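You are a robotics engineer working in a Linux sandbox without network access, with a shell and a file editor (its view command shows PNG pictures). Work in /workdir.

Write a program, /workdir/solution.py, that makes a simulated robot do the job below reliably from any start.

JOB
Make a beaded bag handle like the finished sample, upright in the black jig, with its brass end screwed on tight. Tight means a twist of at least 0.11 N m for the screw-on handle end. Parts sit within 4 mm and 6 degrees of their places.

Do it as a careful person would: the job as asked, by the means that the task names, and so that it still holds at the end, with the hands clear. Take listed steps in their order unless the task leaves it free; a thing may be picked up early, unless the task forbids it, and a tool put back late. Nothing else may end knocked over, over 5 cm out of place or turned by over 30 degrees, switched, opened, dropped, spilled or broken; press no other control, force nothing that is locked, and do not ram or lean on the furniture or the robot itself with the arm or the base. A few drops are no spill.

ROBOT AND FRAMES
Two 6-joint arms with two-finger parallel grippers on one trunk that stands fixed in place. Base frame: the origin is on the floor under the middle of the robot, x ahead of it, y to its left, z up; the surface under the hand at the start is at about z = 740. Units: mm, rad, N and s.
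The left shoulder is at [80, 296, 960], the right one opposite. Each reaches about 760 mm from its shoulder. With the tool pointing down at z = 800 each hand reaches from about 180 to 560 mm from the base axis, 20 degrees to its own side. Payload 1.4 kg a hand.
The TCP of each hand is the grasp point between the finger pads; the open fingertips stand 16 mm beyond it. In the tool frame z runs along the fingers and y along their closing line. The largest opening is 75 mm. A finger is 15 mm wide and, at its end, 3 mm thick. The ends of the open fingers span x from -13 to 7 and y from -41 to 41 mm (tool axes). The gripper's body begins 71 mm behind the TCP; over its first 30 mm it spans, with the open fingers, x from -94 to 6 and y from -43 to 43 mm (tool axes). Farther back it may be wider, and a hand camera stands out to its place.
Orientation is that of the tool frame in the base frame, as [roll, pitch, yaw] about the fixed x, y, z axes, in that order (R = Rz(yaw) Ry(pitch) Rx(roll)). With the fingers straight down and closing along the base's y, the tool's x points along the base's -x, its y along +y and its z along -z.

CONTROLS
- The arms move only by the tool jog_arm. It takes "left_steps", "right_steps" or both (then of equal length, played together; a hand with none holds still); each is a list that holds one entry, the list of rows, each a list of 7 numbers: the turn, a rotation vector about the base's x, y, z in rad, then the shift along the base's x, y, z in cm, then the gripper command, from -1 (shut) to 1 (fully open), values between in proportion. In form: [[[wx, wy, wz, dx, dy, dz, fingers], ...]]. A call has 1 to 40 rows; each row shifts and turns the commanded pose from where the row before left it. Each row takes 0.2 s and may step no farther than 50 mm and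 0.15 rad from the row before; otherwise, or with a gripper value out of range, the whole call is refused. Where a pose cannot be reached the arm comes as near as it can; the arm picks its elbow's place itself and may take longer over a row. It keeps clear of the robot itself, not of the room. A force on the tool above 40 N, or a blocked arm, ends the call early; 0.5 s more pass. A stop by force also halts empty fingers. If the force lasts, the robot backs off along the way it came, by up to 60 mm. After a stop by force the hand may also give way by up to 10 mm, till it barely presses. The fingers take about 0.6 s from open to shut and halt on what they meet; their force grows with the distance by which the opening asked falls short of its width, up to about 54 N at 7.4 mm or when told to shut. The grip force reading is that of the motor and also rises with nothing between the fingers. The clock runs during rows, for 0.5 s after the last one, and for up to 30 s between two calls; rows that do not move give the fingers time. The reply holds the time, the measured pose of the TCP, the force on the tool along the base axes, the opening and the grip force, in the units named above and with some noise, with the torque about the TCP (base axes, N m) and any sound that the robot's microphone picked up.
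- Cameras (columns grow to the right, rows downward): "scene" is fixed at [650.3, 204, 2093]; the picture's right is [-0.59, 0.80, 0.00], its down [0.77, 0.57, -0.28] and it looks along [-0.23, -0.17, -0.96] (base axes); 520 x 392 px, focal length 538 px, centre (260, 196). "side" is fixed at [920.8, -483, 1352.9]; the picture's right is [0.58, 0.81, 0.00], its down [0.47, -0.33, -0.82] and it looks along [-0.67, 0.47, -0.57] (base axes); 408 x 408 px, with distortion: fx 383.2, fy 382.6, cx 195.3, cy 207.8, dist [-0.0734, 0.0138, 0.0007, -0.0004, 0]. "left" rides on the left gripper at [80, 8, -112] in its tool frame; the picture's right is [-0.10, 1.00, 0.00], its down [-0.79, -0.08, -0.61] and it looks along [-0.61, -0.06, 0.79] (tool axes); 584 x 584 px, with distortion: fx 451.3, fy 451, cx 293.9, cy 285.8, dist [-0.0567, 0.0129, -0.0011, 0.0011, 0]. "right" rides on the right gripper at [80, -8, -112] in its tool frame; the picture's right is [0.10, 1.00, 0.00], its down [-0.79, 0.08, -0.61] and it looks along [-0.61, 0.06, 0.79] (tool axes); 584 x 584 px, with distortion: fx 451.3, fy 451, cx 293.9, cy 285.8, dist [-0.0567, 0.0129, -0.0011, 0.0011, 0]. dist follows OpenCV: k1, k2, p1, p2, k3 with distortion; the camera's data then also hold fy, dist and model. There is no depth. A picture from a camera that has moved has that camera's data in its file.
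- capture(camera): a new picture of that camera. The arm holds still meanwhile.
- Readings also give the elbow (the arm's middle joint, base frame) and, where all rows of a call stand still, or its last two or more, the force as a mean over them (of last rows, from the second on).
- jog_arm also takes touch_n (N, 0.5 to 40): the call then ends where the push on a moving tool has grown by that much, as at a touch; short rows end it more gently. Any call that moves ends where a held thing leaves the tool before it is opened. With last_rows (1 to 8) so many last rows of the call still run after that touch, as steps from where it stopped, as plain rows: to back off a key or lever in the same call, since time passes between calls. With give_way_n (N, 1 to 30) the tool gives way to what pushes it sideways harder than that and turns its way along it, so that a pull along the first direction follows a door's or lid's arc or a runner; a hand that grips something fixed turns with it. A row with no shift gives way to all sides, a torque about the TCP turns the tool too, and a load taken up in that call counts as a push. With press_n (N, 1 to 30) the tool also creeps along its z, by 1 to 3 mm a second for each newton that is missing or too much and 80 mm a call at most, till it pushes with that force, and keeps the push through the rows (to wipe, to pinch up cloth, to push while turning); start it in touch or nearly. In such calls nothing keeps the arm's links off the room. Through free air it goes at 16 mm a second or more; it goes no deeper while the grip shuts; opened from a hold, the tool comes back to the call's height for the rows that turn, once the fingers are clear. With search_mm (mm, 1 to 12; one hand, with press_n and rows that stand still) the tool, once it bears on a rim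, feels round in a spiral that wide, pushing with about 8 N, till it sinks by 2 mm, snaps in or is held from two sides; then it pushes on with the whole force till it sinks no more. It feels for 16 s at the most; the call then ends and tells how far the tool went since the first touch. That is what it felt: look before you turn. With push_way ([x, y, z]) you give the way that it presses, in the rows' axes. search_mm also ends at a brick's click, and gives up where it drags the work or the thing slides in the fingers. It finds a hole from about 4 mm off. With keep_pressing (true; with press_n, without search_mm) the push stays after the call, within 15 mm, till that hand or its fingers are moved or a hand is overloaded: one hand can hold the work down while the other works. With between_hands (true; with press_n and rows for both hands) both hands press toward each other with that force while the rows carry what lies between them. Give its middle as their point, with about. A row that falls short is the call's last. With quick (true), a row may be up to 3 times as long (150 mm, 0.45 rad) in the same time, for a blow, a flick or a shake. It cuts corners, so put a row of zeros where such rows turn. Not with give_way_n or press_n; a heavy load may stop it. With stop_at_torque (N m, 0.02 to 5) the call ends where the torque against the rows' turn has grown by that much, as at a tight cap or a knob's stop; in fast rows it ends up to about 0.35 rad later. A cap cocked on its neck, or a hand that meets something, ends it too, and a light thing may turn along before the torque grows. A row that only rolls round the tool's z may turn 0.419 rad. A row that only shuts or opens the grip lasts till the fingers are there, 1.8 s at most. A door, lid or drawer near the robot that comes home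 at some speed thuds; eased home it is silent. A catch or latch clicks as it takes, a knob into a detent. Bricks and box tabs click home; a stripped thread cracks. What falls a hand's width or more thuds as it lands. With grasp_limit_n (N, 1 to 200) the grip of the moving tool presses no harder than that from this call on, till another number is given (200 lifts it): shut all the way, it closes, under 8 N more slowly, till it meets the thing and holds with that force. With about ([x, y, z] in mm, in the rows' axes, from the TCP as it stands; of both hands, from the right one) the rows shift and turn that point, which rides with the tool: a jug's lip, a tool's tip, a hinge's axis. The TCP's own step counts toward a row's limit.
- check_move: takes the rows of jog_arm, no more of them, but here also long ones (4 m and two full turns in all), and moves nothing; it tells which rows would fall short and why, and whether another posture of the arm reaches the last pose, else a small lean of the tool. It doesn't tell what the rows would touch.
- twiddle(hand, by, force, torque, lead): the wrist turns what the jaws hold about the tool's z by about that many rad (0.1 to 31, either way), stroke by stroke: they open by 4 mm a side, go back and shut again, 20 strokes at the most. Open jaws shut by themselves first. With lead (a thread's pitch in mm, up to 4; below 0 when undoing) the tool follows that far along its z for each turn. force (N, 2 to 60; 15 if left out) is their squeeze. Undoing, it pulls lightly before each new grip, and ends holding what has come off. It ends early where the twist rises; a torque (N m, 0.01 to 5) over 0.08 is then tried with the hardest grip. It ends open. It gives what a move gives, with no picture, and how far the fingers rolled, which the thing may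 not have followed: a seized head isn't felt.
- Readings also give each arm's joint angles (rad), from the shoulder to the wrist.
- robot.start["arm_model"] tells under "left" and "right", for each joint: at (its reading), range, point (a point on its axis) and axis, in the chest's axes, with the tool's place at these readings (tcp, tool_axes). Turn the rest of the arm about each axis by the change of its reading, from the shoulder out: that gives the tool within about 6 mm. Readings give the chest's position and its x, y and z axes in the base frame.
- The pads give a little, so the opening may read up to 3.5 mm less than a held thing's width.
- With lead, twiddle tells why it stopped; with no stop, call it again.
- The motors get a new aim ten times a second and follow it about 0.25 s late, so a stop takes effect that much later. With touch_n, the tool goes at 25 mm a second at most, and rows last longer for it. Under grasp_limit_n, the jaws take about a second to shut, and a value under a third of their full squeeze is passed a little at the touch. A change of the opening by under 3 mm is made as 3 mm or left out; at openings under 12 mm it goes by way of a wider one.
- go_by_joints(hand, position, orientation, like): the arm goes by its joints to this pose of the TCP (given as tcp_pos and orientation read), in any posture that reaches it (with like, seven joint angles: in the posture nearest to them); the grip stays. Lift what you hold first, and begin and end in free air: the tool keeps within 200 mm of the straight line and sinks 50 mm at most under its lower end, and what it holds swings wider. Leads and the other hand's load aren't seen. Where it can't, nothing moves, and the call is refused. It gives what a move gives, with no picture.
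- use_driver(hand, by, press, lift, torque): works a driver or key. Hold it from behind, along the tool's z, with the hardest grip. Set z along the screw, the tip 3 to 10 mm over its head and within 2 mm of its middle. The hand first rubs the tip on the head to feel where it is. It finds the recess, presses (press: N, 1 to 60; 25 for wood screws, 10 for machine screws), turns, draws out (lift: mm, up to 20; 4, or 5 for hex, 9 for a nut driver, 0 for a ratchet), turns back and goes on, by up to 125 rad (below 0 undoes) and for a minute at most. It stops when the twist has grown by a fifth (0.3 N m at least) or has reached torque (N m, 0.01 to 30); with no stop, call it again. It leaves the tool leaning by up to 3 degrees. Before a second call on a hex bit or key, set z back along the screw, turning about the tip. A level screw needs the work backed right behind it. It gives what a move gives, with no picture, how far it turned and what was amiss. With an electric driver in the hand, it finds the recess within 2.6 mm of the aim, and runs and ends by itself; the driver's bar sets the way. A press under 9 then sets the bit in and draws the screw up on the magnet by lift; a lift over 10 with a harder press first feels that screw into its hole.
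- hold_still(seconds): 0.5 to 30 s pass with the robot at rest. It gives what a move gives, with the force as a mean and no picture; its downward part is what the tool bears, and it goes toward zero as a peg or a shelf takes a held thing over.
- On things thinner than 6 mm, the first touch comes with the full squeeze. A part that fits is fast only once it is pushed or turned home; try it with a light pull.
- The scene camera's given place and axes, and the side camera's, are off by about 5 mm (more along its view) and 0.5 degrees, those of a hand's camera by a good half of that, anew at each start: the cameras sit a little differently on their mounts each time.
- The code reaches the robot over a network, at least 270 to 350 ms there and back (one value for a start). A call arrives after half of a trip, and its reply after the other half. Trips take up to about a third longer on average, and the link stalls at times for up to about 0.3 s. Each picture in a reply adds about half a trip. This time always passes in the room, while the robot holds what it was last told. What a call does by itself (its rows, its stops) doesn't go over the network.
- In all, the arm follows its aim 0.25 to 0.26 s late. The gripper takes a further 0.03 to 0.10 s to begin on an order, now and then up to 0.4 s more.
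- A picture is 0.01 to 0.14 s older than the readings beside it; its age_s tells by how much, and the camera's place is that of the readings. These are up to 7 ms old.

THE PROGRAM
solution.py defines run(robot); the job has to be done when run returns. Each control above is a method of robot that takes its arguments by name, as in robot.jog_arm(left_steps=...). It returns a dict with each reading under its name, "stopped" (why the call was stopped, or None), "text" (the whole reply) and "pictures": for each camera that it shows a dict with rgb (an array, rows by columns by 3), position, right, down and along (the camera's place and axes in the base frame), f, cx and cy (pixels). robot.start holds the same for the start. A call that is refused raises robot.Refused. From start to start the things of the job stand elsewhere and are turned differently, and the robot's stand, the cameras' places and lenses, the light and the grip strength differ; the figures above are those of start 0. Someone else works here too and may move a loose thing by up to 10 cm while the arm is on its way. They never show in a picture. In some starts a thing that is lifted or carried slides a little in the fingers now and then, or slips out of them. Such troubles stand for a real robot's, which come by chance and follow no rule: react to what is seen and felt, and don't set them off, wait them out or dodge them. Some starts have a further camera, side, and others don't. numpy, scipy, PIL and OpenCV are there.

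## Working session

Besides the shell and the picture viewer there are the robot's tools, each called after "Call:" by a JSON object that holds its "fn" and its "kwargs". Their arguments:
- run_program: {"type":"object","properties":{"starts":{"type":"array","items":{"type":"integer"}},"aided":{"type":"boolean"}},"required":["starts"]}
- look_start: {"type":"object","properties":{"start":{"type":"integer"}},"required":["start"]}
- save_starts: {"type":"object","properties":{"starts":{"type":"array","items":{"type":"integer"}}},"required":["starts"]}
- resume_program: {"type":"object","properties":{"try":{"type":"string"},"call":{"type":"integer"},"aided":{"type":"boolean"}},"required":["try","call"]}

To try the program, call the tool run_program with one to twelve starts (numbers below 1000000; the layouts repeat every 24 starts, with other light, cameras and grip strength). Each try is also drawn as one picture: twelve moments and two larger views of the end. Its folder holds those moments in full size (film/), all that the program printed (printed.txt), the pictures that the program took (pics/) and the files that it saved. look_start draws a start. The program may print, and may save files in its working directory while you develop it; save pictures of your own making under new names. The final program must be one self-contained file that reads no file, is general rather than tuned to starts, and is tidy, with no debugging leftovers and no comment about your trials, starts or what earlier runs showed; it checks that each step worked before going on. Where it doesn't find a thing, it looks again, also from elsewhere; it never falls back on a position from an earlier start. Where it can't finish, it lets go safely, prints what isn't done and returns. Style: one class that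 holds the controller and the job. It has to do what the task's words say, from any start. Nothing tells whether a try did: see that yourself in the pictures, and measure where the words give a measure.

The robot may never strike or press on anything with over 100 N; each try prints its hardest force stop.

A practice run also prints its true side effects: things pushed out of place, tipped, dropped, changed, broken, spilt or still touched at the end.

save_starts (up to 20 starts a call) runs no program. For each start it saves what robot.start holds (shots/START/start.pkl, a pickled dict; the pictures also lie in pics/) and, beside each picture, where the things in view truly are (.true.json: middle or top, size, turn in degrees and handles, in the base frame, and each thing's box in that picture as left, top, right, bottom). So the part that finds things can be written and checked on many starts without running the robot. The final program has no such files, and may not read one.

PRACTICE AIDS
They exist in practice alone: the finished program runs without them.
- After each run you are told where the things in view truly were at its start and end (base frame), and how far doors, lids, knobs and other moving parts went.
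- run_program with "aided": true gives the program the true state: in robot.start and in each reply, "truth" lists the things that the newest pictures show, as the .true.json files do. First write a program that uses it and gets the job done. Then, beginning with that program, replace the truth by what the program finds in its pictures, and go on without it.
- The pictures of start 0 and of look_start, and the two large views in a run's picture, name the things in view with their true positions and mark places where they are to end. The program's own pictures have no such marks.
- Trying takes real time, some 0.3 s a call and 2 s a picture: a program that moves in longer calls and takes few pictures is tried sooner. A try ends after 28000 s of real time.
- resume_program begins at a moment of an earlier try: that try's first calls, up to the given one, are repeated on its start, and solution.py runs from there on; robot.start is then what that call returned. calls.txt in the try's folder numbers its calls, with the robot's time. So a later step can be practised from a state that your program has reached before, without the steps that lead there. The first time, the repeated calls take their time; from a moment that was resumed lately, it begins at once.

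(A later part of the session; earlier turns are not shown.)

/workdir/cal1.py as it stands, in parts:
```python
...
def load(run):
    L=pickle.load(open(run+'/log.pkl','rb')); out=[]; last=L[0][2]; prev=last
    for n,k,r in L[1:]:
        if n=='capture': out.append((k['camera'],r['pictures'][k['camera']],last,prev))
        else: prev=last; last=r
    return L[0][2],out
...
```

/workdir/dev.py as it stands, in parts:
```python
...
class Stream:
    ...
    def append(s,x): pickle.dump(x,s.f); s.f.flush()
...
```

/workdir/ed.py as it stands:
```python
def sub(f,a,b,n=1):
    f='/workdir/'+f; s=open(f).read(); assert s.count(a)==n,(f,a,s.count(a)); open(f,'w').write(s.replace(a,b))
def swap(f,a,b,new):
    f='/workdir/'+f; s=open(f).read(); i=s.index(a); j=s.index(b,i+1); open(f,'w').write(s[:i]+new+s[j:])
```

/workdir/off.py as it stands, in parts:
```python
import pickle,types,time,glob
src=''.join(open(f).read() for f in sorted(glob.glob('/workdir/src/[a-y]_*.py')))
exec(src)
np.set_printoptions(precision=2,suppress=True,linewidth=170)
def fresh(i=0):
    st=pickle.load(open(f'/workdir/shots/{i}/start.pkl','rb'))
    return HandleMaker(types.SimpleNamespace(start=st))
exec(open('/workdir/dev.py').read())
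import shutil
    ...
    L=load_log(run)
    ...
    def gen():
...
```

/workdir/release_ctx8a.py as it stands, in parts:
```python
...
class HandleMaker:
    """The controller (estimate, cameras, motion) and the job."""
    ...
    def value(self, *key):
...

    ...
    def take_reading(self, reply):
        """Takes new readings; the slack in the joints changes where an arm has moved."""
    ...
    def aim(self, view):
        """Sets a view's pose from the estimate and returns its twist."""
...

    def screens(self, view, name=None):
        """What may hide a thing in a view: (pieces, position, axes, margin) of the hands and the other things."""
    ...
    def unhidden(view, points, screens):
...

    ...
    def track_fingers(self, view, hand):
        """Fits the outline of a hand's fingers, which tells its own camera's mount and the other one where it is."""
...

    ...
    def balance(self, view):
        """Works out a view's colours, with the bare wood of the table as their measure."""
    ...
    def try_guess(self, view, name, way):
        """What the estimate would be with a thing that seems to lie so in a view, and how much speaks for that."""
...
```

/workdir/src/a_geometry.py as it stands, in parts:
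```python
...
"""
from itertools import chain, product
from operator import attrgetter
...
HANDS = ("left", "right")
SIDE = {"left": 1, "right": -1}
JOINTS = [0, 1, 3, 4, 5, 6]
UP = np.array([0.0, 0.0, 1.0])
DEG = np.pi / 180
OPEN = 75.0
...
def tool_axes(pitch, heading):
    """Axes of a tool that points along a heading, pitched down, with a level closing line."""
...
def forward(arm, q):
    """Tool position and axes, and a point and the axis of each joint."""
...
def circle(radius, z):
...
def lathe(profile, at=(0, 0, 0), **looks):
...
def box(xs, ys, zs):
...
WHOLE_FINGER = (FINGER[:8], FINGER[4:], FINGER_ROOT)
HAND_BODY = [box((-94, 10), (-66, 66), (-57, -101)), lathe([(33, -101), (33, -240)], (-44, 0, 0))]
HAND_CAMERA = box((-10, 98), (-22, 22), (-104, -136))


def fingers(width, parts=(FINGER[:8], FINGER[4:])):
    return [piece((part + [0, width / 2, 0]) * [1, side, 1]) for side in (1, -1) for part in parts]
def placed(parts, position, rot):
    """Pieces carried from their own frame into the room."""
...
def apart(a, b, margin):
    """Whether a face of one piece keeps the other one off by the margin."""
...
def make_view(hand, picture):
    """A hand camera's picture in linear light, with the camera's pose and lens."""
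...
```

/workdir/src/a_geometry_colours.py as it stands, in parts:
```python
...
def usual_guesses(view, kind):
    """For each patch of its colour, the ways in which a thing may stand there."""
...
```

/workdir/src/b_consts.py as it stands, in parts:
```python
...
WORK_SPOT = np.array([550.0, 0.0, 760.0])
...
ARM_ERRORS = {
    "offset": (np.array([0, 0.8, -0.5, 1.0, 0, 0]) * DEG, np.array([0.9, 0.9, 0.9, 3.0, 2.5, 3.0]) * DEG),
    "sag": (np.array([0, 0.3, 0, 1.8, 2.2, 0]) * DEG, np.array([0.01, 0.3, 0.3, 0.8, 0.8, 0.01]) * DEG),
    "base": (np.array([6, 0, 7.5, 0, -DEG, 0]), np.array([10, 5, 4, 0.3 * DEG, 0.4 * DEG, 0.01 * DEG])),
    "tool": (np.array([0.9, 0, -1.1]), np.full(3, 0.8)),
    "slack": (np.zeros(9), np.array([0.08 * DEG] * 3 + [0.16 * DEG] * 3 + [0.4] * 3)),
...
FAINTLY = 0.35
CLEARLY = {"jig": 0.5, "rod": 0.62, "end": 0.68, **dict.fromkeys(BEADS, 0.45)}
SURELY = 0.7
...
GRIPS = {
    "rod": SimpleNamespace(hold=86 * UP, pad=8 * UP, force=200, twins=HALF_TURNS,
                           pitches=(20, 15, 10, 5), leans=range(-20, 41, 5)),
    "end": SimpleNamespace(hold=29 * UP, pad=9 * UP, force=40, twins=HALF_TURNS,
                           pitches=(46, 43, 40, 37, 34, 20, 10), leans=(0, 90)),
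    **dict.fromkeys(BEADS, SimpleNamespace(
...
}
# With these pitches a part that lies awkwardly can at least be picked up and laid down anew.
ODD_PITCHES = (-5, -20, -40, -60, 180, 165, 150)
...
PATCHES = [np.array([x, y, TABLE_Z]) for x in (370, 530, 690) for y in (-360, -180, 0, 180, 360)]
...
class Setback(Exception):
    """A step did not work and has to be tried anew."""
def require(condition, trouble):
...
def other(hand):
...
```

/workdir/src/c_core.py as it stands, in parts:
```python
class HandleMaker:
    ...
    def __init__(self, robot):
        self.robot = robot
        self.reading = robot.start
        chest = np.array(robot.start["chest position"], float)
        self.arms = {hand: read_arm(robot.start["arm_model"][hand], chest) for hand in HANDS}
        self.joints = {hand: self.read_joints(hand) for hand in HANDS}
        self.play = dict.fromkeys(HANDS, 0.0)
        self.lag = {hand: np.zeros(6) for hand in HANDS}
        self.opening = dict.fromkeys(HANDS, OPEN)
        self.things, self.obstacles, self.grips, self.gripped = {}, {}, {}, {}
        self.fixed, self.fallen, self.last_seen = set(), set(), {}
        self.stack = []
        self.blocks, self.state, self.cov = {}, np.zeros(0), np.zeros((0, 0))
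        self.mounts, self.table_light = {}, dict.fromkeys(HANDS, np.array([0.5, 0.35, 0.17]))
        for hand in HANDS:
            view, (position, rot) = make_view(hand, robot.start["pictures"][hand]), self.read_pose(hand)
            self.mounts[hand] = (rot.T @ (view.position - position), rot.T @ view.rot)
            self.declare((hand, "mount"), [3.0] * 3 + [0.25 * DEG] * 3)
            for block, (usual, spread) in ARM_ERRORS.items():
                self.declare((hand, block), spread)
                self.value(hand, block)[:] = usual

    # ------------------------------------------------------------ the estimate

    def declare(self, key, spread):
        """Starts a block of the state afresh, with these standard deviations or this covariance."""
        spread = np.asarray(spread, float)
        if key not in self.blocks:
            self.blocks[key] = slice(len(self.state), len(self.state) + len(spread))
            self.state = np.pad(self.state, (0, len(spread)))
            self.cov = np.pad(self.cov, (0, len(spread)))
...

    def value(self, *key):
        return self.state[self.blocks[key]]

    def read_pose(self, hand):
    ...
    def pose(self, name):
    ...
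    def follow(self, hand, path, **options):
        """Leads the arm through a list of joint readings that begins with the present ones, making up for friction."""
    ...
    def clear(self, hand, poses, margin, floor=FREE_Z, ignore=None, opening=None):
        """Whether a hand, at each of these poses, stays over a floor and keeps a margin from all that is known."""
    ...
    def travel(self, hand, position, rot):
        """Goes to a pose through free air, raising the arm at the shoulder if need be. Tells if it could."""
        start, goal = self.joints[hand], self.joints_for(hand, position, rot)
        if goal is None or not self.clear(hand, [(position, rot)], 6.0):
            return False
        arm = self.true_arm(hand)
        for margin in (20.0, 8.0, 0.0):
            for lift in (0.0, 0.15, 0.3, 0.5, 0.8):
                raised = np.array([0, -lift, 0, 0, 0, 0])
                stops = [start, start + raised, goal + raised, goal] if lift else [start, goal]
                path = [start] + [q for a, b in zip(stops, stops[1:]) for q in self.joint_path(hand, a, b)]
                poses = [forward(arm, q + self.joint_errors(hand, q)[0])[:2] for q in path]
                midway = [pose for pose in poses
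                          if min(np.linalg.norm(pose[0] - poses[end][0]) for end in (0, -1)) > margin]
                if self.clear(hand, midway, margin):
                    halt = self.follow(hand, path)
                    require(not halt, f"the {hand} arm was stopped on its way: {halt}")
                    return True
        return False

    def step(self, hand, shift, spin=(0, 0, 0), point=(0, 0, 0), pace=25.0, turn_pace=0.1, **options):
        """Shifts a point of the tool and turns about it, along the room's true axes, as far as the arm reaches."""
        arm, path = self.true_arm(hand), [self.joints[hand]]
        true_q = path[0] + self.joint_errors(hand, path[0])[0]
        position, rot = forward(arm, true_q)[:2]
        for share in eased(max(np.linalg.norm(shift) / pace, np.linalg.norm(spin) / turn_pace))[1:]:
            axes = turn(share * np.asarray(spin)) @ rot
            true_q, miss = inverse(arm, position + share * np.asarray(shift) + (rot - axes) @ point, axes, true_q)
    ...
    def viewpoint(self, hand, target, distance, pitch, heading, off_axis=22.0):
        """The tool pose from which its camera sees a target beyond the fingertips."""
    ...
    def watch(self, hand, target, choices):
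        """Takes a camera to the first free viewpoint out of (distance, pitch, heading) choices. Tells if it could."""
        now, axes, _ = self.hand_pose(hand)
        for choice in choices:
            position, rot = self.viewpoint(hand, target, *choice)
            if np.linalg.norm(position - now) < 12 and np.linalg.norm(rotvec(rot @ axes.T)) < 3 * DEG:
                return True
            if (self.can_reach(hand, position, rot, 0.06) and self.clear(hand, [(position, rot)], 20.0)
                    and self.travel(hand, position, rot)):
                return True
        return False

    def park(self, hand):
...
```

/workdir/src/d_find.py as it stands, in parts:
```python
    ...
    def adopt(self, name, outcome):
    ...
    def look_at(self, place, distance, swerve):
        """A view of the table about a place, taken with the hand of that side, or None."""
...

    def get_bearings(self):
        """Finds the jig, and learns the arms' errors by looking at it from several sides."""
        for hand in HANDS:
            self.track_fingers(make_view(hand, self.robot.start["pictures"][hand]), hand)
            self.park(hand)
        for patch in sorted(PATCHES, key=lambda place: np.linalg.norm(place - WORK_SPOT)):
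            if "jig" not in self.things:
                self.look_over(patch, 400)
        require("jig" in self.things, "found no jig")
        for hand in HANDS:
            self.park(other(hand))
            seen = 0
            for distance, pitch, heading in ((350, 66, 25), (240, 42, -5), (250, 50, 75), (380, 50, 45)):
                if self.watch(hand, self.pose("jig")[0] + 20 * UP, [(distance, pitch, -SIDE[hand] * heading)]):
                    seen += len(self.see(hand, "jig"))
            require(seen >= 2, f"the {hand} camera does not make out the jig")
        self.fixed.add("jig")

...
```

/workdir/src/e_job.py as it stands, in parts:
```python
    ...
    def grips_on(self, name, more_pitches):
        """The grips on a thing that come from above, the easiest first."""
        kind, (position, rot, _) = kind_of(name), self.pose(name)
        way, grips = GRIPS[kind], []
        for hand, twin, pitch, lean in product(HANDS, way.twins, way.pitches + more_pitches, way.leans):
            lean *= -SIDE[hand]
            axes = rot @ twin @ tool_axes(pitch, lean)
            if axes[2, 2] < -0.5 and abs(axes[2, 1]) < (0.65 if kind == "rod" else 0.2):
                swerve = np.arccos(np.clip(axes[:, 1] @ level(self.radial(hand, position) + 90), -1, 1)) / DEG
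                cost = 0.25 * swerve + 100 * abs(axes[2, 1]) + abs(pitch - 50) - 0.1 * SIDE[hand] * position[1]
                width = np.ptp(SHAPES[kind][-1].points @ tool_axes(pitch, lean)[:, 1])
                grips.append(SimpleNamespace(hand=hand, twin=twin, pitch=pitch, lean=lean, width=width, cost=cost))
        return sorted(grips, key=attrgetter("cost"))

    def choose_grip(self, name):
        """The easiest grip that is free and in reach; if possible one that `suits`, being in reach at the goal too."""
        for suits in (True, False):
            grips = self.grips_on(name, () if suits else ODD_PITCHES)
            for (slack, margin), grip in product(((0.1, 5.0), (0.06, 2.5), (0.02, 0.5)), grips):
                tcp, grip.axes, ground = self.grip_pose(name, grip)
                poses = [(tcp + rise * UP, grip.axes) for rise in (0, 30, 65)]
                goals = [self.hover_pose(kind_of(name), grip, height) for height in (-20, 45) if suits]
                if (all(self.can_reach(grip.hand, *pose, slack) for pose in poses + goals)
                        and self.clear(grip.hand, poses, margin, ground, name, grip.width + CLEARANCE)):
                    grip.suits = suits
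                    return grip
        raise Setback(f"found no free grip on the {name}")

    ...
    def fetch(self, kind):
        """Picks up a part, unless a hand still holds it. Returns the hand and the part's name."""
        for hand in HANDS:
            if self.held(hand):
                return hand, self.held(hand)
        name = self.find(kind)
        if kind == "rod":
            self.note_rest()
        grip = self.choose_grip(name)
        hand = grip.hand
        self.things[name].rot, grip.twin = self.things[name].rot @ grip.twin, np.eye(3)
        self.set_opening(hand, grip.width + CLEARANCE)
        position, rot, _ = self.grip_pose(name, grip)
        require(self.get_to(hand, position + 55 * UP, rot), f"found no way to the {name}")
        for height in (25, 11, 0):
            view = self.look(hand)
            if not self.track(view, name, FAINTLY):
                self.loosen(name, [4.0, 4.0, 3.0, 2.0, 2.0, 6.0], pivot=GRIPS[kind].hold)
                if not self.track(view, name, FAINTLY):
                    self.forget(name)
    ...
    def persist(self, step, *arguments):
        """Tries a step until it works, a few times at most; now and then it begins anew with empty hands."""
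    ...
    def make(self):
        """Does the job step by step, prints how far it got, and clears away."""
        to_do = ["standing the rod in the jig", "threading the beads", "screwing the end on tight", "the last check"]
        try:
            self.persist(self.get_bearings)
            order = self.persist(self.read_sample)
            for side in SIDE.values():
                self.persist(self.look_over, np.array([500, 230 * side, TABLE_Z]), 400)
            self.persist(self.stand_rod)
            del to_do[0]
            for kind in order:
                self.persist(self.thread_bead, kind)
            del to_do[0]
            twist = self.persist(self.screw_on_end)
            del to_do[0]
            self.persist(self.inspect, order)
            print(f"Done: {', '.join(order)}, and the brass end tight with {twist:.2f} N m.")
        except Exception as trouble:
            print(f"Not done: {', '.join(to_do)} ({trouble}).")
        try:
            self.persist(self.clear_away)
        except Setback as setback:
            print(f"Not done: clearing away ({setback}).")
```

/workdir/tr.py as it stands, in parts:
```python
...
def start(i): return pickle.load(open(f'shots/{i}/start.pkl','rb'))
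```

```bash
cd /workdir && cat > r5.py <<'EOF'
from off import *
out,arms=pickle.load(open('runs/041_start0/probe.pkl','rb'))
rows=[]
for h,q,(p,R),rep in out:
    bad='fall short' in rep['text']; last='no clear posture reaches the last' in rep['text']
    P=forward(arms[h],q)[2]; sh=arms[h].points[0]
    f=lambda x:np.hypot(*(x-sh)[:2])
    cam=p+R@[80,0,-118]; body=p+R@[-44,0,-150]
    rows.append([bad,last,q[2],f(P[3]),f(P[4]),f(P[5]),f(cam),f(body),np.linalg.norm(P[3]-P[1]),np.linalg.norm(P[4]-P[1]),np.linalg.norm(cam-P[1]),p[2],cam[2],P[3][2],q[1],q[3],q[4]])
A=np.array(rows,float); names='elbow rJ4 rJ5 rJ6 rcam rbody dJ4 dJ5 dcam z zcam zJ4 q1 q3 q4'.split()
print(len(A),A[:,0].sum(),A[:,1].sum())
for k,n in enumerate(names):
    b,g=A[A[:,0]>0,k+2],A[A[:,0]==0,k+2]
    print(n,'bad',np.percentile(b,[0,5,50,95,100]),'good',np.percentile(g,[0,5,50,95,100]))
im=np.full((600,1200,3),255,np.uint8)
for a in A:
    c=(0,0,255) if a[0] else (0,150,0)
    cv2.circle(im,(int(a[3]*1.8),int(600-(a[13]-850)*1.4)),3,c,-1); cv2.circle(im,(600+int(a[6]*1.8),int(600-(a[12]-750)*1.4)),3,c,-1)
for r in range(0,350,50): 
    for o in (0,600): cv2.line(im,(o+int(r*1.8),0),(o+int(r*1.8),600),(200,200,200)); cv2.putText(im,str(r),(o+int(r*1.8),595),0,0.4,(0,0,0))
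cv2.imwrite('v/a.png',im)
EOF
python3 r5.py
```

```text
669 133.0 132.0
elbow bad [2.11 2.22 2.71 2.97 3.03] good [1.4  1.68 2.29 2.77 3.  ]
rJ4 bad [ 22.01  88.65 162.88 292.05 322.28] good [ 47.14 105.52 208.9  307.78 347.88]
rJ5 bad [103.88 159.28 224.86 341.17 375.24] good [124.15 179.5  267.54 357.45 391.53]
rJ6 bad [103.15 144.87 199.59 309.24 343.25] good [113.02 161.08 243.53 324.63 354.08]
rcam bad [ 47.    64.89 143.4  264.75 300.8 ] good [ 58.4   92.15 182.77 266.25 302.69]
rbody bad [ 89.78 133.67 194.4  305.58 339.63] good [102.01 151.93 238.15 320.99 353.03]
dJ4 bad [ 92.32 106.64 170.47 283.98 306.72] good [ 97.37 156.08 268.58 387.96 431.48]
dJ5 bad [135.35 158.86 210.11 322.74 355.55] good [147.35 196.14 285.86 383.99 424.08]
dcam bad [ 37.49  58.47 165.58 264.51 327.9 ] good [ 69.57  96.87 190.7  274.9  317.32]
z bad [ 763.85  764.43  769.56  899.67 1001.69] good [ 763.47  764.53  899.7  1001.06 1004.4 ]
zcam bad [ 773.34  793.86  861.29  940.84 1003.8 ] good [ 772.66  817.38  964.79 1103.74 1114.3 ]
zJ4 bad [ 959.08  986.26 1011.93 1116.72 1184.01] good [ 954.3   994.02 1136.67 1243.15 1245.94]
q1 bad [-1.22 -0.74  0.05  0.42  0.5 ] good [-1.02 -0.66 -0.08  0.4   0.58]
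q3 bad [-0.94 -0.39  0.21  0.61  0.89] good [-1.08 -0.11  0.68  1.34  1.43]
q4 bad [0.66 0.9  1.55 2.3  2.49] good [0.63 0.79 1.56 2.22 2.51]
```

View /workdir/v/a.png

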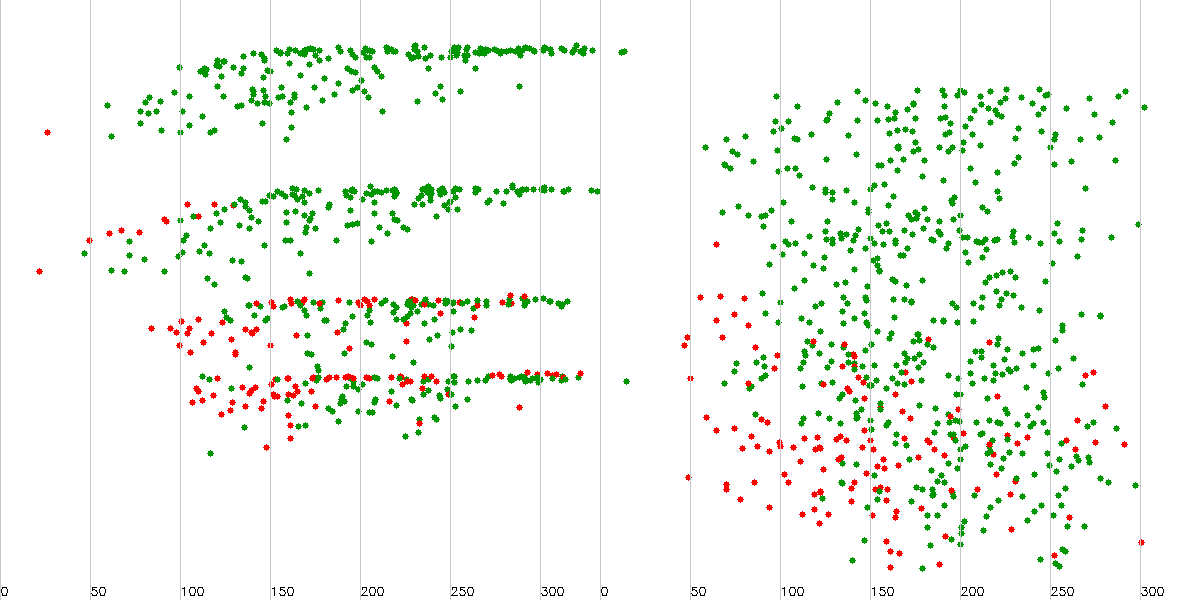

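```bash
cd /workdir && cat > r6.py <<'EOF'
from off import *
out,arms=pickle.load(open('runs/041_start0/probe.pkl','rb'))
parts=fingers(75,WHOLE_FINGER)+HAND_BODY+[HAND_CAMERA]
bad=np.array(['fall short' in o[3]['text'] for o in out])
PL=[placed(parts,*o[2]) for o in out]
def dense(part):
    P=part.points; R=np.random.default_rng(0); i,j=R.integers(len(P),size=(2,150)); t=R.uniform(size=(150,1)); return np.r_[P,P[i]*t+P[j]*(1-t)]
L=np.concatenate([dense(p) for p in parts]); W=[L@o[2][1].T+o[2][0] for o in out]
best=[]
for z0 in range(760,960,10):
    m=np.array([w[w[:,2]<z0,0].min(initial=999) for w in W])
    for x0 in range(100,300,5):
        best.append((((m<x0)!=bad).sum(),((m>=x0)&bad).sum(),((m<x0)&~bad).sum(),z0,x0))
best.sort(); print(*best[:6],sep='\n')
z0,x0=best[0][3:]
m=np.array([w[w[:,2]<z0,0].min(initial=999) for w in W])
for i in np.where((m>=x0)&bad)[0]:
    h,q,(p,R),rep=out[i]; sh=arms[h].points[0]; w=W[i]; d=np.hypot(*(w[w[:,2]<1000]-sh)[:,:2].T).min(initial=999)
    print(h,p.round(),'pitch %.0f'%(np.arcsin(-R[2,2])/DEG),'minx %.0f'%m[i],'d shoulder %.0f'%d,'elbow %.2f'%q[2])
EOF
python3 r6.py | head -50
```

```text
(np.int64(37), np.int64(21), np.int64(16), 850, 155)
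(np.int64(39), np.int64(12), np.int64(27), 870, 155)
(np.int64(39), np.int64(16), np.int64(23), 860, 155)
(np.int64(39), np.int64(29), np.int64(10), 850, 150)
(np.int64(40), np.int64(23), np.int64(17), 860, 150)
(np.int64(41), np.int64(20), np.int64(21), 850, 160)
left [236. 350. 900.] pitch 49 minx 999 d shoulder 18 elbow 2.77
left [215. 150. 819.] pitch 75 minx 165 d shoulder 142 elbow 2.54
right [ 254. -262.  900.] pitch 49 minx 999 d shoulder 35 elbow 2.74
right [ 117. -127.  902.] pitch 46 minx 999 d shoulder 16 elbow 2.80
right [ 246. -351.  900.] pitch 55 minx 999 d shoulder 33 elbow 2.69
left [224. 362. 899.] pitch 62 minx 999 d shoulder 24 elbow 2.62
right [ 200. -200.  900.] pitch 47 minx 999 d shoulder 64 elbow 2.75
right [ 243. -282.  819.] pitch 60 minx 201 d shoulder 29 elbow 2.91
left [261. 337. 899.] pitch 62 minx 999 d shoulder 52 elbow 2.57
left [226. 201. 900.] pitch 53 minx 999 d shoulder 51 elbow 2.69
right [ 239. -290.  901.] pitch 37 minx 999 d shoulder 18 elbow 2.90
left [246. 378. 820.] pitch 56 minx 194 d shoulder 43 elbow 2.92
right [215. -38. 821.] pitch 74 minx 162 d shoulder 228 elbow 2.18
left [219. 163. 820.] pitch 67 minx 168 d shoulder 127 elbow 2.64
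left [227. 388. 820.] pitch 59 minx 190 d shoulder 60 elbow 2.88
right [ 256. -365.  900.] pitch 56 minx 999 d shoulder 50 elbow 2.64
right [ 171. -159. 1002.] pitch 35 minx 999 d shoulder 37 elbow 2.49
left [214.  99. 821.] pitch 68 minx 167 d shoulder 110 elbow 2.54
left [209. 207. 818.] pitch 88 minx 158 d shoulder 111 elbow 2.56
right [ 238. -365.  899.] pitch 63 minx 999 d shoulder 39 elbow 2.59
left [222.  31. 768.] pitch 40 minx 163 d shoulder 211 elbow 2.53
```

```bash
cd /workdir && cat > r6.py <<'EOF'
from off import *
out,arms=pickle.load(open('runs/041_start0/probe.pkl','rb'))
parts=fingers(75,WHOLE_FINGER)+HAND_BODY+[HAND_CAMERA]
bad=np.array(['fall short' in o[3]['text'] for o in out])
PL=[placed(parts,*o[2]) for o in out]
for x0,z0,r,z1 in ((160,870,60,1000),(165,880,65,1000),(170,880,70,1000),(170,900,70,1020),(175,900,75,1020)):
    body=[box((0,x0),(-500,500),(0,z0))]+[lathe([(r,z0),(r,z1)],(60,s*300,0)) for s in (1,-1)]
    hit=np.array([not all(apart(a,b,0.5) for a in pl for b in body) for pl in PL])
    print(x0,z0,r,z1,'missed',(bad&~hit).sum(),'needless',(hit&~bad).sum(),'of',bad.sum(),(~bad).sum())
s=fresh(0)
for sw in (0,10,20,30,40,50,60):
    rot=tool_axes(49,9+sw); p=np.array([324,335,758.])-rot@GRIPS['teal'].pad
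    print(sw,[min(a.points[:,0].min() for a in placed([HAND_CAMERA],p,rot))])
EOF
python3 r6.py
```

```text
160 870 60 1000 missed 1 needless 46 of 133 536
165 880 65 1000 missed 0 needless 64 of 133 536
170 880 70 1000 missed 0 needless 73 of 133 536
170 900 70 1020 missed 0 needless 127 of 133 536
175 900 75 1020 missed 0 needless 141 of 133 536
0 [np.float64(153.3235684721837)]
10 [np.float64(156.74278986052767)]
20 [np.float64(165.24403694272743)]
30 [np.float64(178.5690036280289)]
40 [np.float64(196.31281754645767)]
50 [np.float64(217.9363418909054)]
60 [np.float64(242.7825568161972)]
```

```bash
cd /workdir && cat q6.py | head -50; cat > r7a.py <<'EOF'
from off import *
data=[]
for d in sorted(glob.glob('/workdir/runs/032_*')+glob.glob('/workdir/runs/040_*')):
    if not os.path.exists(d+'/ck_rod.pkl'): continue
    ck=pickle.load(open(d+'/ck_rod.pkl','rb'))
    if os.path.exists(d+'/log.stream'):
        f=open(d+'/log.stream','rb'); L=[pickle.load(f) for _ in range(30)]
    elif os.path.exists(d+'/log.pkl'): L=pickle.load(open(d+'/log.pkl','rb'))[:30]
    else: continue
    cal={k:ck['state'][b].copy() for k,b in ck['blocks'].items() if k[0] in HANDS}
    data.append((d.split('/')[-1],L,cal,ck['things']['jig'].position+ck['state'][ck['blocks']['jig','pose']][:3]))
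    print(data[-1][0],cal['left','offset']/DEG,cal['right','offset']/DEG,data[-1][3])
pickle.dump(data,open('jigbench.pkl','wb'))
EOF
python3 r7a.py; ls -la jigbench.pkl
```

```text
exec(open('off.py').read())
s=fresh(0); s.put('jig',JIG,[550,0,740.],np.eye(3),[1]*6); s.fixed.add('jig')
for h in HANDS: s.joints[h]=s.joints_for(h,np.array([330.0,300.0*SIDE[h],1000.0]),tool_axes(70,0))
for kind,slope,z,rolls in (('rod',2,749,(0,)),('end',15,752.3,(0,90)),('teal',0,752,(0,))):
  if kind!='rod': s.put('rod',ROD,[550,0,752.],np.eye(3),[1]*6)
  for xy in ((560,-180),(450,-230),(720,-150),(400,-80),(500,250)):
    o=''; t0=time.time()
    for heading in range(25,360,45):
        for roll in rolls:
            R=tool_axes(slope if not roll else 2,heading)@yawed(roll); s.put(kind,SHAPES[kind],np.r_[xy,z if not roll else 749.5]-R[:,2]*(100 if kind=='rod' else 0)*[1,1,0]+(kind=='rod')*0.8*UP,R,[1]*6)
            try: g=s.choose_grip(kind); o+=' %s%d/%d%s'%(g.hand[0],g.pitch,g.lean,'' if g.suits else '?')
            except Setback: o+=' X'
        o+=' |'
    print(kind,xy,o,'%.0fs'%(time.time()-t0),flush=True); del s.things[kind]
032_start1012 [ 0.56  0.31 -0.09 -2.88  1.3   0.64] [-0.38  0.79 -0.46  1.69  0.18 -4.2 ] [557.08  -3.28 739.98]
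032_start1013 [0.32 0.29 0.12 0.98 0.26 1.73] [-0.36  0.73 -0.5   1.08  0.5  -2.45] [551.3   -4.91 740.  ]
032_start1015 [ 0.67  0.65 -0.83 -1.35 -0.07 -3.74] [ 0.29  0.73 -0.49  0.63  2.83  1.82] [559.27  -5.73 739.99]
032_start1016 [ 0.3   0.34  0.27  3.15  2.47 -0.52] [ 0.06  0.78 -0.25  2.51 -1.39 -2.33] [541.8   5.2 740. ]
032_start1017 [ 0.29  0.31  0.29  1.34 -1.23 -0.17] [-0.12  0.7  -0.01  3.19  2.56  3.78] [543.81  -8.04 739.99]
032_start1018 [-0.31  0.45 -0.22  2.87 -2.47  0.91] [-0.46  0.68  0.05  0.34  0.88 -0.13] [547.29  -6.51 739.99]
032_start1019 [-0.05  0.42 -0.37  1.47  0.43 -1.96] [ 0.17  0.59 -0.16 -2.82 -0.37  3.07] [557.45   5.11 739.99]
032_start1020 [ 0.07  0.36  0.35  0.13  0.83 -0.11] [-0.42  0.53  0.3   2.12  0.47 -0.57] [547.3   -1.27 739.99]
032_start1021 [ 0.09  0.62 -0.08  2.92 -1.56 -0.17] [-0.2   0.92 -0.2   4.32  1.02 -0.49] [539.3   -6.97 739.99]
032_start1022 [ 0.39  0.22 -0.22 -0.4   1.21 -5.31] [ 0.08  0.68 -0.1   0.82  0.75 -1.15] [553.11   0.64 739.99]
032_start1023 [-0.07  0.28  0.2   0.08 -0.86 -2.75] [-0.68  0.61 -0.31  1.78 -1.34 -0.67] [549.59  -2.02 739.99]
040_start1027 [-0.08  0.85 -0.44 -0.52 -0.85 -3.78] [-0.17  0.56 -0.15 -0.26 -0.66 -0.33] [555.62  -0.71 739.99]
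040_start1028 [ 0.05  0.7  -0.28 -0.39 -1.45 -0.2 ] [ 0.03  0.43 -0.38 -0.06  0.16 -0.79] [553.78  -4.49 739.99]
040_start1030 [ 0.65  0.42 -1.   -5.04  1.54  0.97] [-1.04  0.83 -0.36  2.56 -0.79  0.01] [562.73  -4.38 739.99]
040_start1032 [ 0.37  0.47 -0.03 -1.24  0.49 -0.67] [-0.56  0.79 -0.75  2.52 -1.38  1.81] [552.93  -0.33 739.99]
040_start1033 [-0.03  0.52  0.09  3.01 -0.39  3.77] [-0.06  0.46 -0.17  0.01  0.54 -0.44] [547.13  -3.98 740.  ]
040_start1034 [-0.64  0.49  0.12  2.99 -1.94 -0.21] [-0.68  0.71 -0.33  2.67 -2.13  0.16] [540.43   0.15 739.99]
-rw-r--r-- 1 agent agent 263775529 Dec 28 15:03 jigbench.pkl
```

```bash
cd /workdir && cat > r7.py <<'EOF'
from off import *
import sys
data=pickle.load(open('jigbench.pkl','rb')); R=np.random.default_rng(int(sys.argv[1]))
def setup(L,cal,err):
    s=HandleMaker(types.SimpleNamespace(start=L[0][2]))
    for h in HANDS: s.track_fingers(make_view(h,L[0][2]['pictures'][h]),h)
    for b in ('offset','sag','base'): s.value('left',b)[:]=cal['left',b]
    s.value('left','offset')[3:]-=err*DEG
    for n,k,r in L[1:]:
        if n=='capture': v=make_view(k['camera'],r['pictures'][k['camera']]); s.aim(v); s.balance(v); return s,v
        s.take_reading(r)
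def base(s,v): 
    G=usual_guesses(v,'jig'); return max((s.try_guess(v,'jig',w) for ways in G if s.unhidden(v,ways[0].patch[None],s.screens(v))[0] for w in ways),key=attrgetter('score'),default=None)
def hyp(s,v):
    outs=[]; keep=s.state.copy()
    for t in (0,-5,5):
        s.state=keep.copy(); s.value('left','offset')[3]+=t*DEG; s.aim(v); o=base(s,v)
        if o: outs.append(o)
    return max(outs,key=attrgetter('score'),default=None)
for name,L,cal,jig in data:
    o=name[4:]
    for e4 in (-7,0,7):
        err=np.array([e4,R.normal()*2.5,R.normal()*3])
        for f in (base,hyp):
            s,v=setup(L,cal,err); t0=time.time(); r=f(s,v)
            if r is None or not r.score: o+='  %s ---- ---'%f.__name__[0]
            else: o+='  %s %.2f %3.0f'%(f.__name__[0],r.score,np.linalg.norm(r.thing.position+r.state[s.blocks['jig','pose']][:3]-jig))
        o+=' |'
    print(o,'%.0fs'%(time.time()-t0),flush=True)
EOF
timeout 570 python3 r7.py 0
```

```text
Traceback (most recent call last):
  File "/workdir/r7.py", line 25, in <module>
    s,v=setup(L,cal,err); t0=time.time(); r=f(s,v)
                                            ~^^^^^
  File "/workdir/r7.py", line 17, in hyp
    s.state=keep.copy(); s.value('left','offset')[3]+=t*DEG; s.aim(v); o=base(s,v)
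                                                                         ~~~~^^^^^
  File "/workdir/r7.py", line 13, in base
    G=usual_guesses(v,'jig'); return max((s.try_guess(v,'jig',w) for ways in G if s.unhidden(v,ways[0].patch[None],s.screens(v))[0] for w in ways),key=attrgetter('score'),default=None)
                                     ~~~^^^^^^^^^^^^^^^^^^^^^^^^^^^^^^^^^^^^^^^^^^^^^^^^^^^^^^^^^^^^^^^^^^^^^^^^^^^^^^^^^^^^^^^^^^^^^^^^^^^^^^^^^^^^^^^^^^^^^^^^^^^^^^^^^^^^^^^^^^^^^^^^
  File "/workdir/r7.py", line 13, in <genexpr>
    G=usual_guesses(v,'jig'); return max((s.try_guess(v,'jig',w) for ways in G if s.unhidden(v,ways[0].patch[None],s.screens(v))[0] for w in ways),key=attrgetter('score'),default=None)
                                          ~~~~~~~~~~~^^^^^^^^^^^
  File "<string>", line 1043, in try_guess
ValueError: operands could not be broadcast together with shapes (0,84) (3,84) (0,84) 
```

```bash
cd /workdir && python3 - <<'EOF'
from ed import sub
sub('r7.py',"s.state=keep.copy(); s.value('left','offset')[3]+=t*DEG;","s.value('left','offset')[3]=keep+t*DEG;")
sub('r7.py',"keep=s.state.copy()","keep=s.value('left','offset')[3]")
sub('r7.py',"if o: outs.append(o)","if o: o.state=o.state.copy(); outs.append(o)")
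EOF
timeout 570 python3 r7.py 0
```

```text
start1012  b 0.56  15  h 0.98   2 |  b 0.98   3  h 0.98   3 |  b 0.77  19  h 0.98   2 | 4s
start1013  b ---- ---  h 0.99  11 |  b 0.98  10  h 0.98  10 |  b 0.80  19  h 0.98   1 | 4s
start1015  b ---- ---  h 0.92   8 |  b 0.92   9  h 0.92   9 |  b 0.64  10  h 0.92   3 | 5s
start1016  b ---- ---  h 0.99   9 |  b 0.99  11  h 0.99  11 |  b 0.77   6  h 0.99   3 | 5s
start1017  b 0.97   5  h 0.97   3 |  b 0.96   8  h 0.96   8 |  b 0.86  11  h 0.96   1 | 5s
start1018  b 0.96   3  h 0.96   3 |  b 0.98   4  h 0.98   4 |  b 0.73  21  h 0.99   8 | 5s
start1019  b 0.60  23  h 0.97   2 |  b 1.00  14  h 1.00  14 |  b 0.82  13  h 0.98  11 | 5s
start1020  b 0.58  36  h 0.98   9 |  b 0.98   3  h 0.99   3 |  b 0.98  18  h 0.98  19 | 3s
start1021  b 0.97  15  h 0.97  14 |  b 0.98   8  h 0.98   8 |  b 0.97  11  h 0.97   5 | 4s
start1022  b ---- ---  h 0.91   2 |  b 0.99   8  h 0.99   8 |  b 0.91   5  h 0.91   5 | 4s
start1023  b 0.95  12  h 0.95  10 |  b 0.94   1  h 0.95   2 |  b 0.95   3  h 0.98   0 | 5s
start1027  b 0.64  43  h 0.95  13 |  b 0.94  17  h 0.94  17 |  b 0.69  26  h 0.96   5 | 3s
start1028  b ---- ---  h 0.99   3 |  b 0.93   6  h 0.97   6 |  b 0.93  12  h 0.94   7 | 5s
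start1030  b 0.60  17  h 0.99  17 |  b 0.99   5  h 0.99   4 |  b 0.99   9  h 0.99  14 | 4s
start1032  b ---- ---  h 0.96   3 |  b 0.99  17  h 0.99  16 |  b 0.95  17  h 0.96  17 | 5s
start1033  b 0.56  12  h 0.99  13 |  b 0.99   1  h 0.99   1 |  b 0.62  37  h 0.99  10 | 5s
start1034  b 0.59  17  h 0.98   4 |  b 0.94  12  h 0.94  12 |  b 0.94   9  h 0.98   8 | 4s
```

```bash
cd /workdir
python3 - <<'EOF'
from ed import sub, swap
G,C,K,D,E,B='src/a_geometry.py','src/a_geometry_colours.py','src/c_core.py','src/d_find.py','src/e_job.py','src/b_consts.py'
sub(G,'''HAND_CAMERA = box((-10, 98), (-22, 22), (-104, -136))
''','''HAND_CAMERA = box((-10, 98), (-22, 22), (-104, -136))
# The robot's own stand and shoulders, in the base frame.
STAND = [box((0, 170), (-500, 500), (0, 880))] + [lathe([(70, 880), (70, 1000)], (60, y, 0)) for y in (-300, 300)]
''')
sub(G,"JOINTS = [0, 1, 3, 4, 5, 6]\n","JOINTS = [0, 1, 3, 4, 5, 6]\nWRIST = 3\n")
sub(B,'CLEARLY = {"jig": 0.5,','CLEARLY = {"jig": 0.7,')
swap(K,"        self.things, self.obstacles, self.grips, self.gripped","    # ------------------------------------------------------------ the estimate",
'''        self.things, self.obstacles, self.grips, self.gripped = {}, {"stand": STAND}, {}, {}
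        self.fixed, self.fallen, self.last_seen = set(), set(), {}
        self.stack, self.tried = [], []
        self.blocks, self.state, self.cov = {}, np.zeros(0), np.zeros((0, 0))
        self.mounts, self.table_light = {}, dict.fromkeys(HANDS, np.array([0.5, 0.35, 0.17]))
        for hand in HANDS:
            view, (position, rot) = make_view(hand, robot.start["pictures"][hand]), self.read_pose(hand)
            self.mounts[hand] = (rot.T @ (view.position - position), rot.T @ view.rot)
        self.start_afresh()

''')
sub(K,'''    def value(self, *key):
''','''    def start_afresh(self):
        """Forgets all things, and all that is known of the arms' errors and the cameras' mounts."""
        self.things.clear()
        for hand in HANDS:
            self.declare((hand, "mount"), [3.0] * 3 + [0.25 * DEG] * 3)
            for block, (usual, spread) in ARM_ERRORS.items():
                self.declare((hand, block), spread)
                self.value(hand, block)[:] = usual

    def value(self, *key):
''')
sub(K,'''                    halt = self.follow(hand, path)
                    require(not halt, f"the {hand} arm was stopped on its way: {halt}")
                    return True
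        return False
''','''                    halt = self.follow(hand, path)
                    if halt:
                        self.tried.append((hand, position, rot))
                        raise Setback(f"the {hand} arm was stopped on its way: {halt}")
                    return True
        return False

    def tries_at(self, hand, position, rot):
        """How often a hand has set out for about this viewpoint or grip in vain."""
        return sum(hand == which and np.linalg.norm(position - place) < 20 and np.linalg.norm(rot - axes) < 0.3
                   for which, place, axes in self.tried)
''')
sub(K,'''        for choice in choices:
            position, rot = self.viewpoint(hand, target, *choice)
''','''        poses = [self.viewpoint(hand, target, *choice) for choice in choices]
        for position, rot in sorted(poses, key=lambda pose: self.tries_at(hand, *pose)):
''')
swap(D,"    def get_bearings(self):","        for hand in HANDS:\n            self.park(other(hand))",
'''    def spot_jig(self, view):
        """Enters the jig if a view shows it, for which it tries several errors of the wrist, as these tilt the view."""
        outcomes = []
        self.balance(view)
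        for tilt in (-5, 5, 0):
            self.value(view.hand, "offset")[WRIST] = ARM_ERRORS["offset"][0][WRIST] + tilt * DEG
            self.aim(view)
            for way in chain(*usual_guesses(view, "jig")):
                outcomes.append(self.try_guess(view, "jig", way))
                outcomes[-1].score -= 0.01 * abs(tilt)
        if any(outcome.score > 0 for outcome in outcomes):
            self.adopt("jig", max(outcomes, key=attrgetter("score")))

    def get_bearings(self, swerves):
        """Finds the jig, and learns the arms' errors by looking at it from several sides."""
        self.start_afresh()
        for hand in HANDS:
            self.track_fingers(make_view(hand, self.robot.start["pictures"][hand]), hand)
            self.park(hand)
        swerve = next(swerves)
        for patch in sorted(PATCHES, key=lambda place: np.linalg.norm(place - WORK_SPOT)):
            view = None if "jig" in self.things else self.look_at(patch, 400, swerve)
            if view is not None:
                self.spot_jig(view)
        require("jig" in self.things, "found no jig")
''')
sub(E,"self.persist(self.get_bearings)","self.persist(self.get_bearings, cycle((0, 30, -30)))")
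sub(G,"from itertools import chain, product","from itertools import chain, cycle, product")
sub(E,'''                grips.append(SimpleNamespace(hand=hand, twin=twin, pitch=pitch, lean=lean, width=width, cost=cost))
''','''                grips.append(SimpleNamespace(hand=hand, twin=twin, pitch=pitch, lean=lean, width=width, cost=cost,
                                             tries=self.tries_at(hand, position, axes)))
''')
sub(E,'''        """The easiest grip that is free and in reach; if possible one that `suits`, being in reach at the goal too."""
        for suits in (True, False):
            grips = self.grips_on(name, () if suits else ODD_PITCHES)
            for (slack, margin), grip in product(((0.1, 5.0), (0.06, 2.5), (0.02, 0.5)), grips):
''','''        """The least tried and easiest grip that is free and in reach; if possible one that `suits` the goal too."""
        for suits in (True, False):
            options = product(self.grips_on(name, () if suits else ODD_PITCHES), LEEWAYS)
            for grip, (slack, margin) in sorted(options, key=lambda option: (option[0].tries, -option[1][0])):
''')
sub(B,'''# With these pitches a part''','''# How far a grip keeps from the joints' limits (rad) and from other things, from ample to the least.
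LEEWAYS = ((0.1, 5.0), (0.06, 2.5), (0.02, 0.5))
# With these pitches a part''')
sub(E,'''        hand = grip.hand
        self.things[name].rot, grip.twin''','''        hand = grip.hand
        self.tried.append((hand, self.pose(name)[0], grip.axes))
        self.things[name].rot, grip.twin''')
EOF
./release.sh; printf 'def run(robot):\n    pass\n' > solution.py
```

```text
unused __init__
long lines []
lint done
```

Call:
{"fn": "resume_program", "kwargs": {"try": "039_start1028", "call": 430}}

```text
start 1028: the program ran to its end; ended at 761 s after 0 calls; force stops 0; side effects: none; picture: runs/043_start1028/film.png
truly, at the start (base frame, mm): handle rod middle [355.0, -181.0, 766.0], turned -174.0 degrees; small round bead middle [536.0, 226.0, 759.0], turned -92.0 degrees; drum bead middle [481.0, 339.0, 757.0], turned -92.0 degrees; round bead middle [594.0, 169.0, 760.0], turned -92.0 degrees; barrel bead middle [474.0, 174.0, 760.0], turned -92.0 degrees; large round bead middle [599.0, 279.0, 763.0], turned -92.0 degrees; barrel bead middle [541.0, 336.0, 760.0], turned -92.0 degrees; round bead middle [479.0, 284.0, 760.0], turned -92.0 degrees; drum bead middle [534.0, 172.0, 757.0], turned -92.0 degrees; small round bead middle [601.0, 334.0, 759.0], turned -92.0 degrees; screw-on handle end middle [484.0, -184.0, 759.0], turned -108.0 degrees; rod rest middle [354.0, -174.0, 755.0], turned -84.0 degrees; disc bead middle [477.0, 229.0, 755.0], turned -92.0 degrees
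truly, at the end (base frame, mm): handle rod middle [550.0, 0.0, 859.0], turned 90.0 degrees; small round bead middle [550.0, 0.0, 793.0], turned -127.0 degrees; drum bead middle [550.0, 1.0, 890.0], turned -123.0 degrees; round bead middle [550.0, 0.0, 827.0], turned -119.0 degrees; barrel bead middle [695.0, -323.0, 750.0], turned -140.0 degrees; large round bead middle [550.0, 0.0, 849.0], turned -114.0 degrees; barrel bead middle [534.0, -185.0, 750.0], turned 70.0 degrees; round bead middle [550.0, 0.0, 872.0], turned -124.0 degrees; drum bead middle [550.0, 0.0, 809.0], turned -103.0 degrees; small round bead middle [550.0, 0.0, 906.0], turned -123.0 degrees; screw-on handle end middle [484.0, -184.0, 759.0], turned -108.0 degrees; rod rest middle [356.0, -174.0, 755.0], turned -84.0 degrees; disc bead middle [476.0, 229.0, 755.0], turned -92.0 degrees; bead board middle [537.0, 254.0, 748.0], turned -92.0 degrees; bicone bead middle [538.0, 281.0, 760.0], turned -92.0 degrees; sample handle middle [810.0, -130.0, 874.0], turned -90.0 degrees
```

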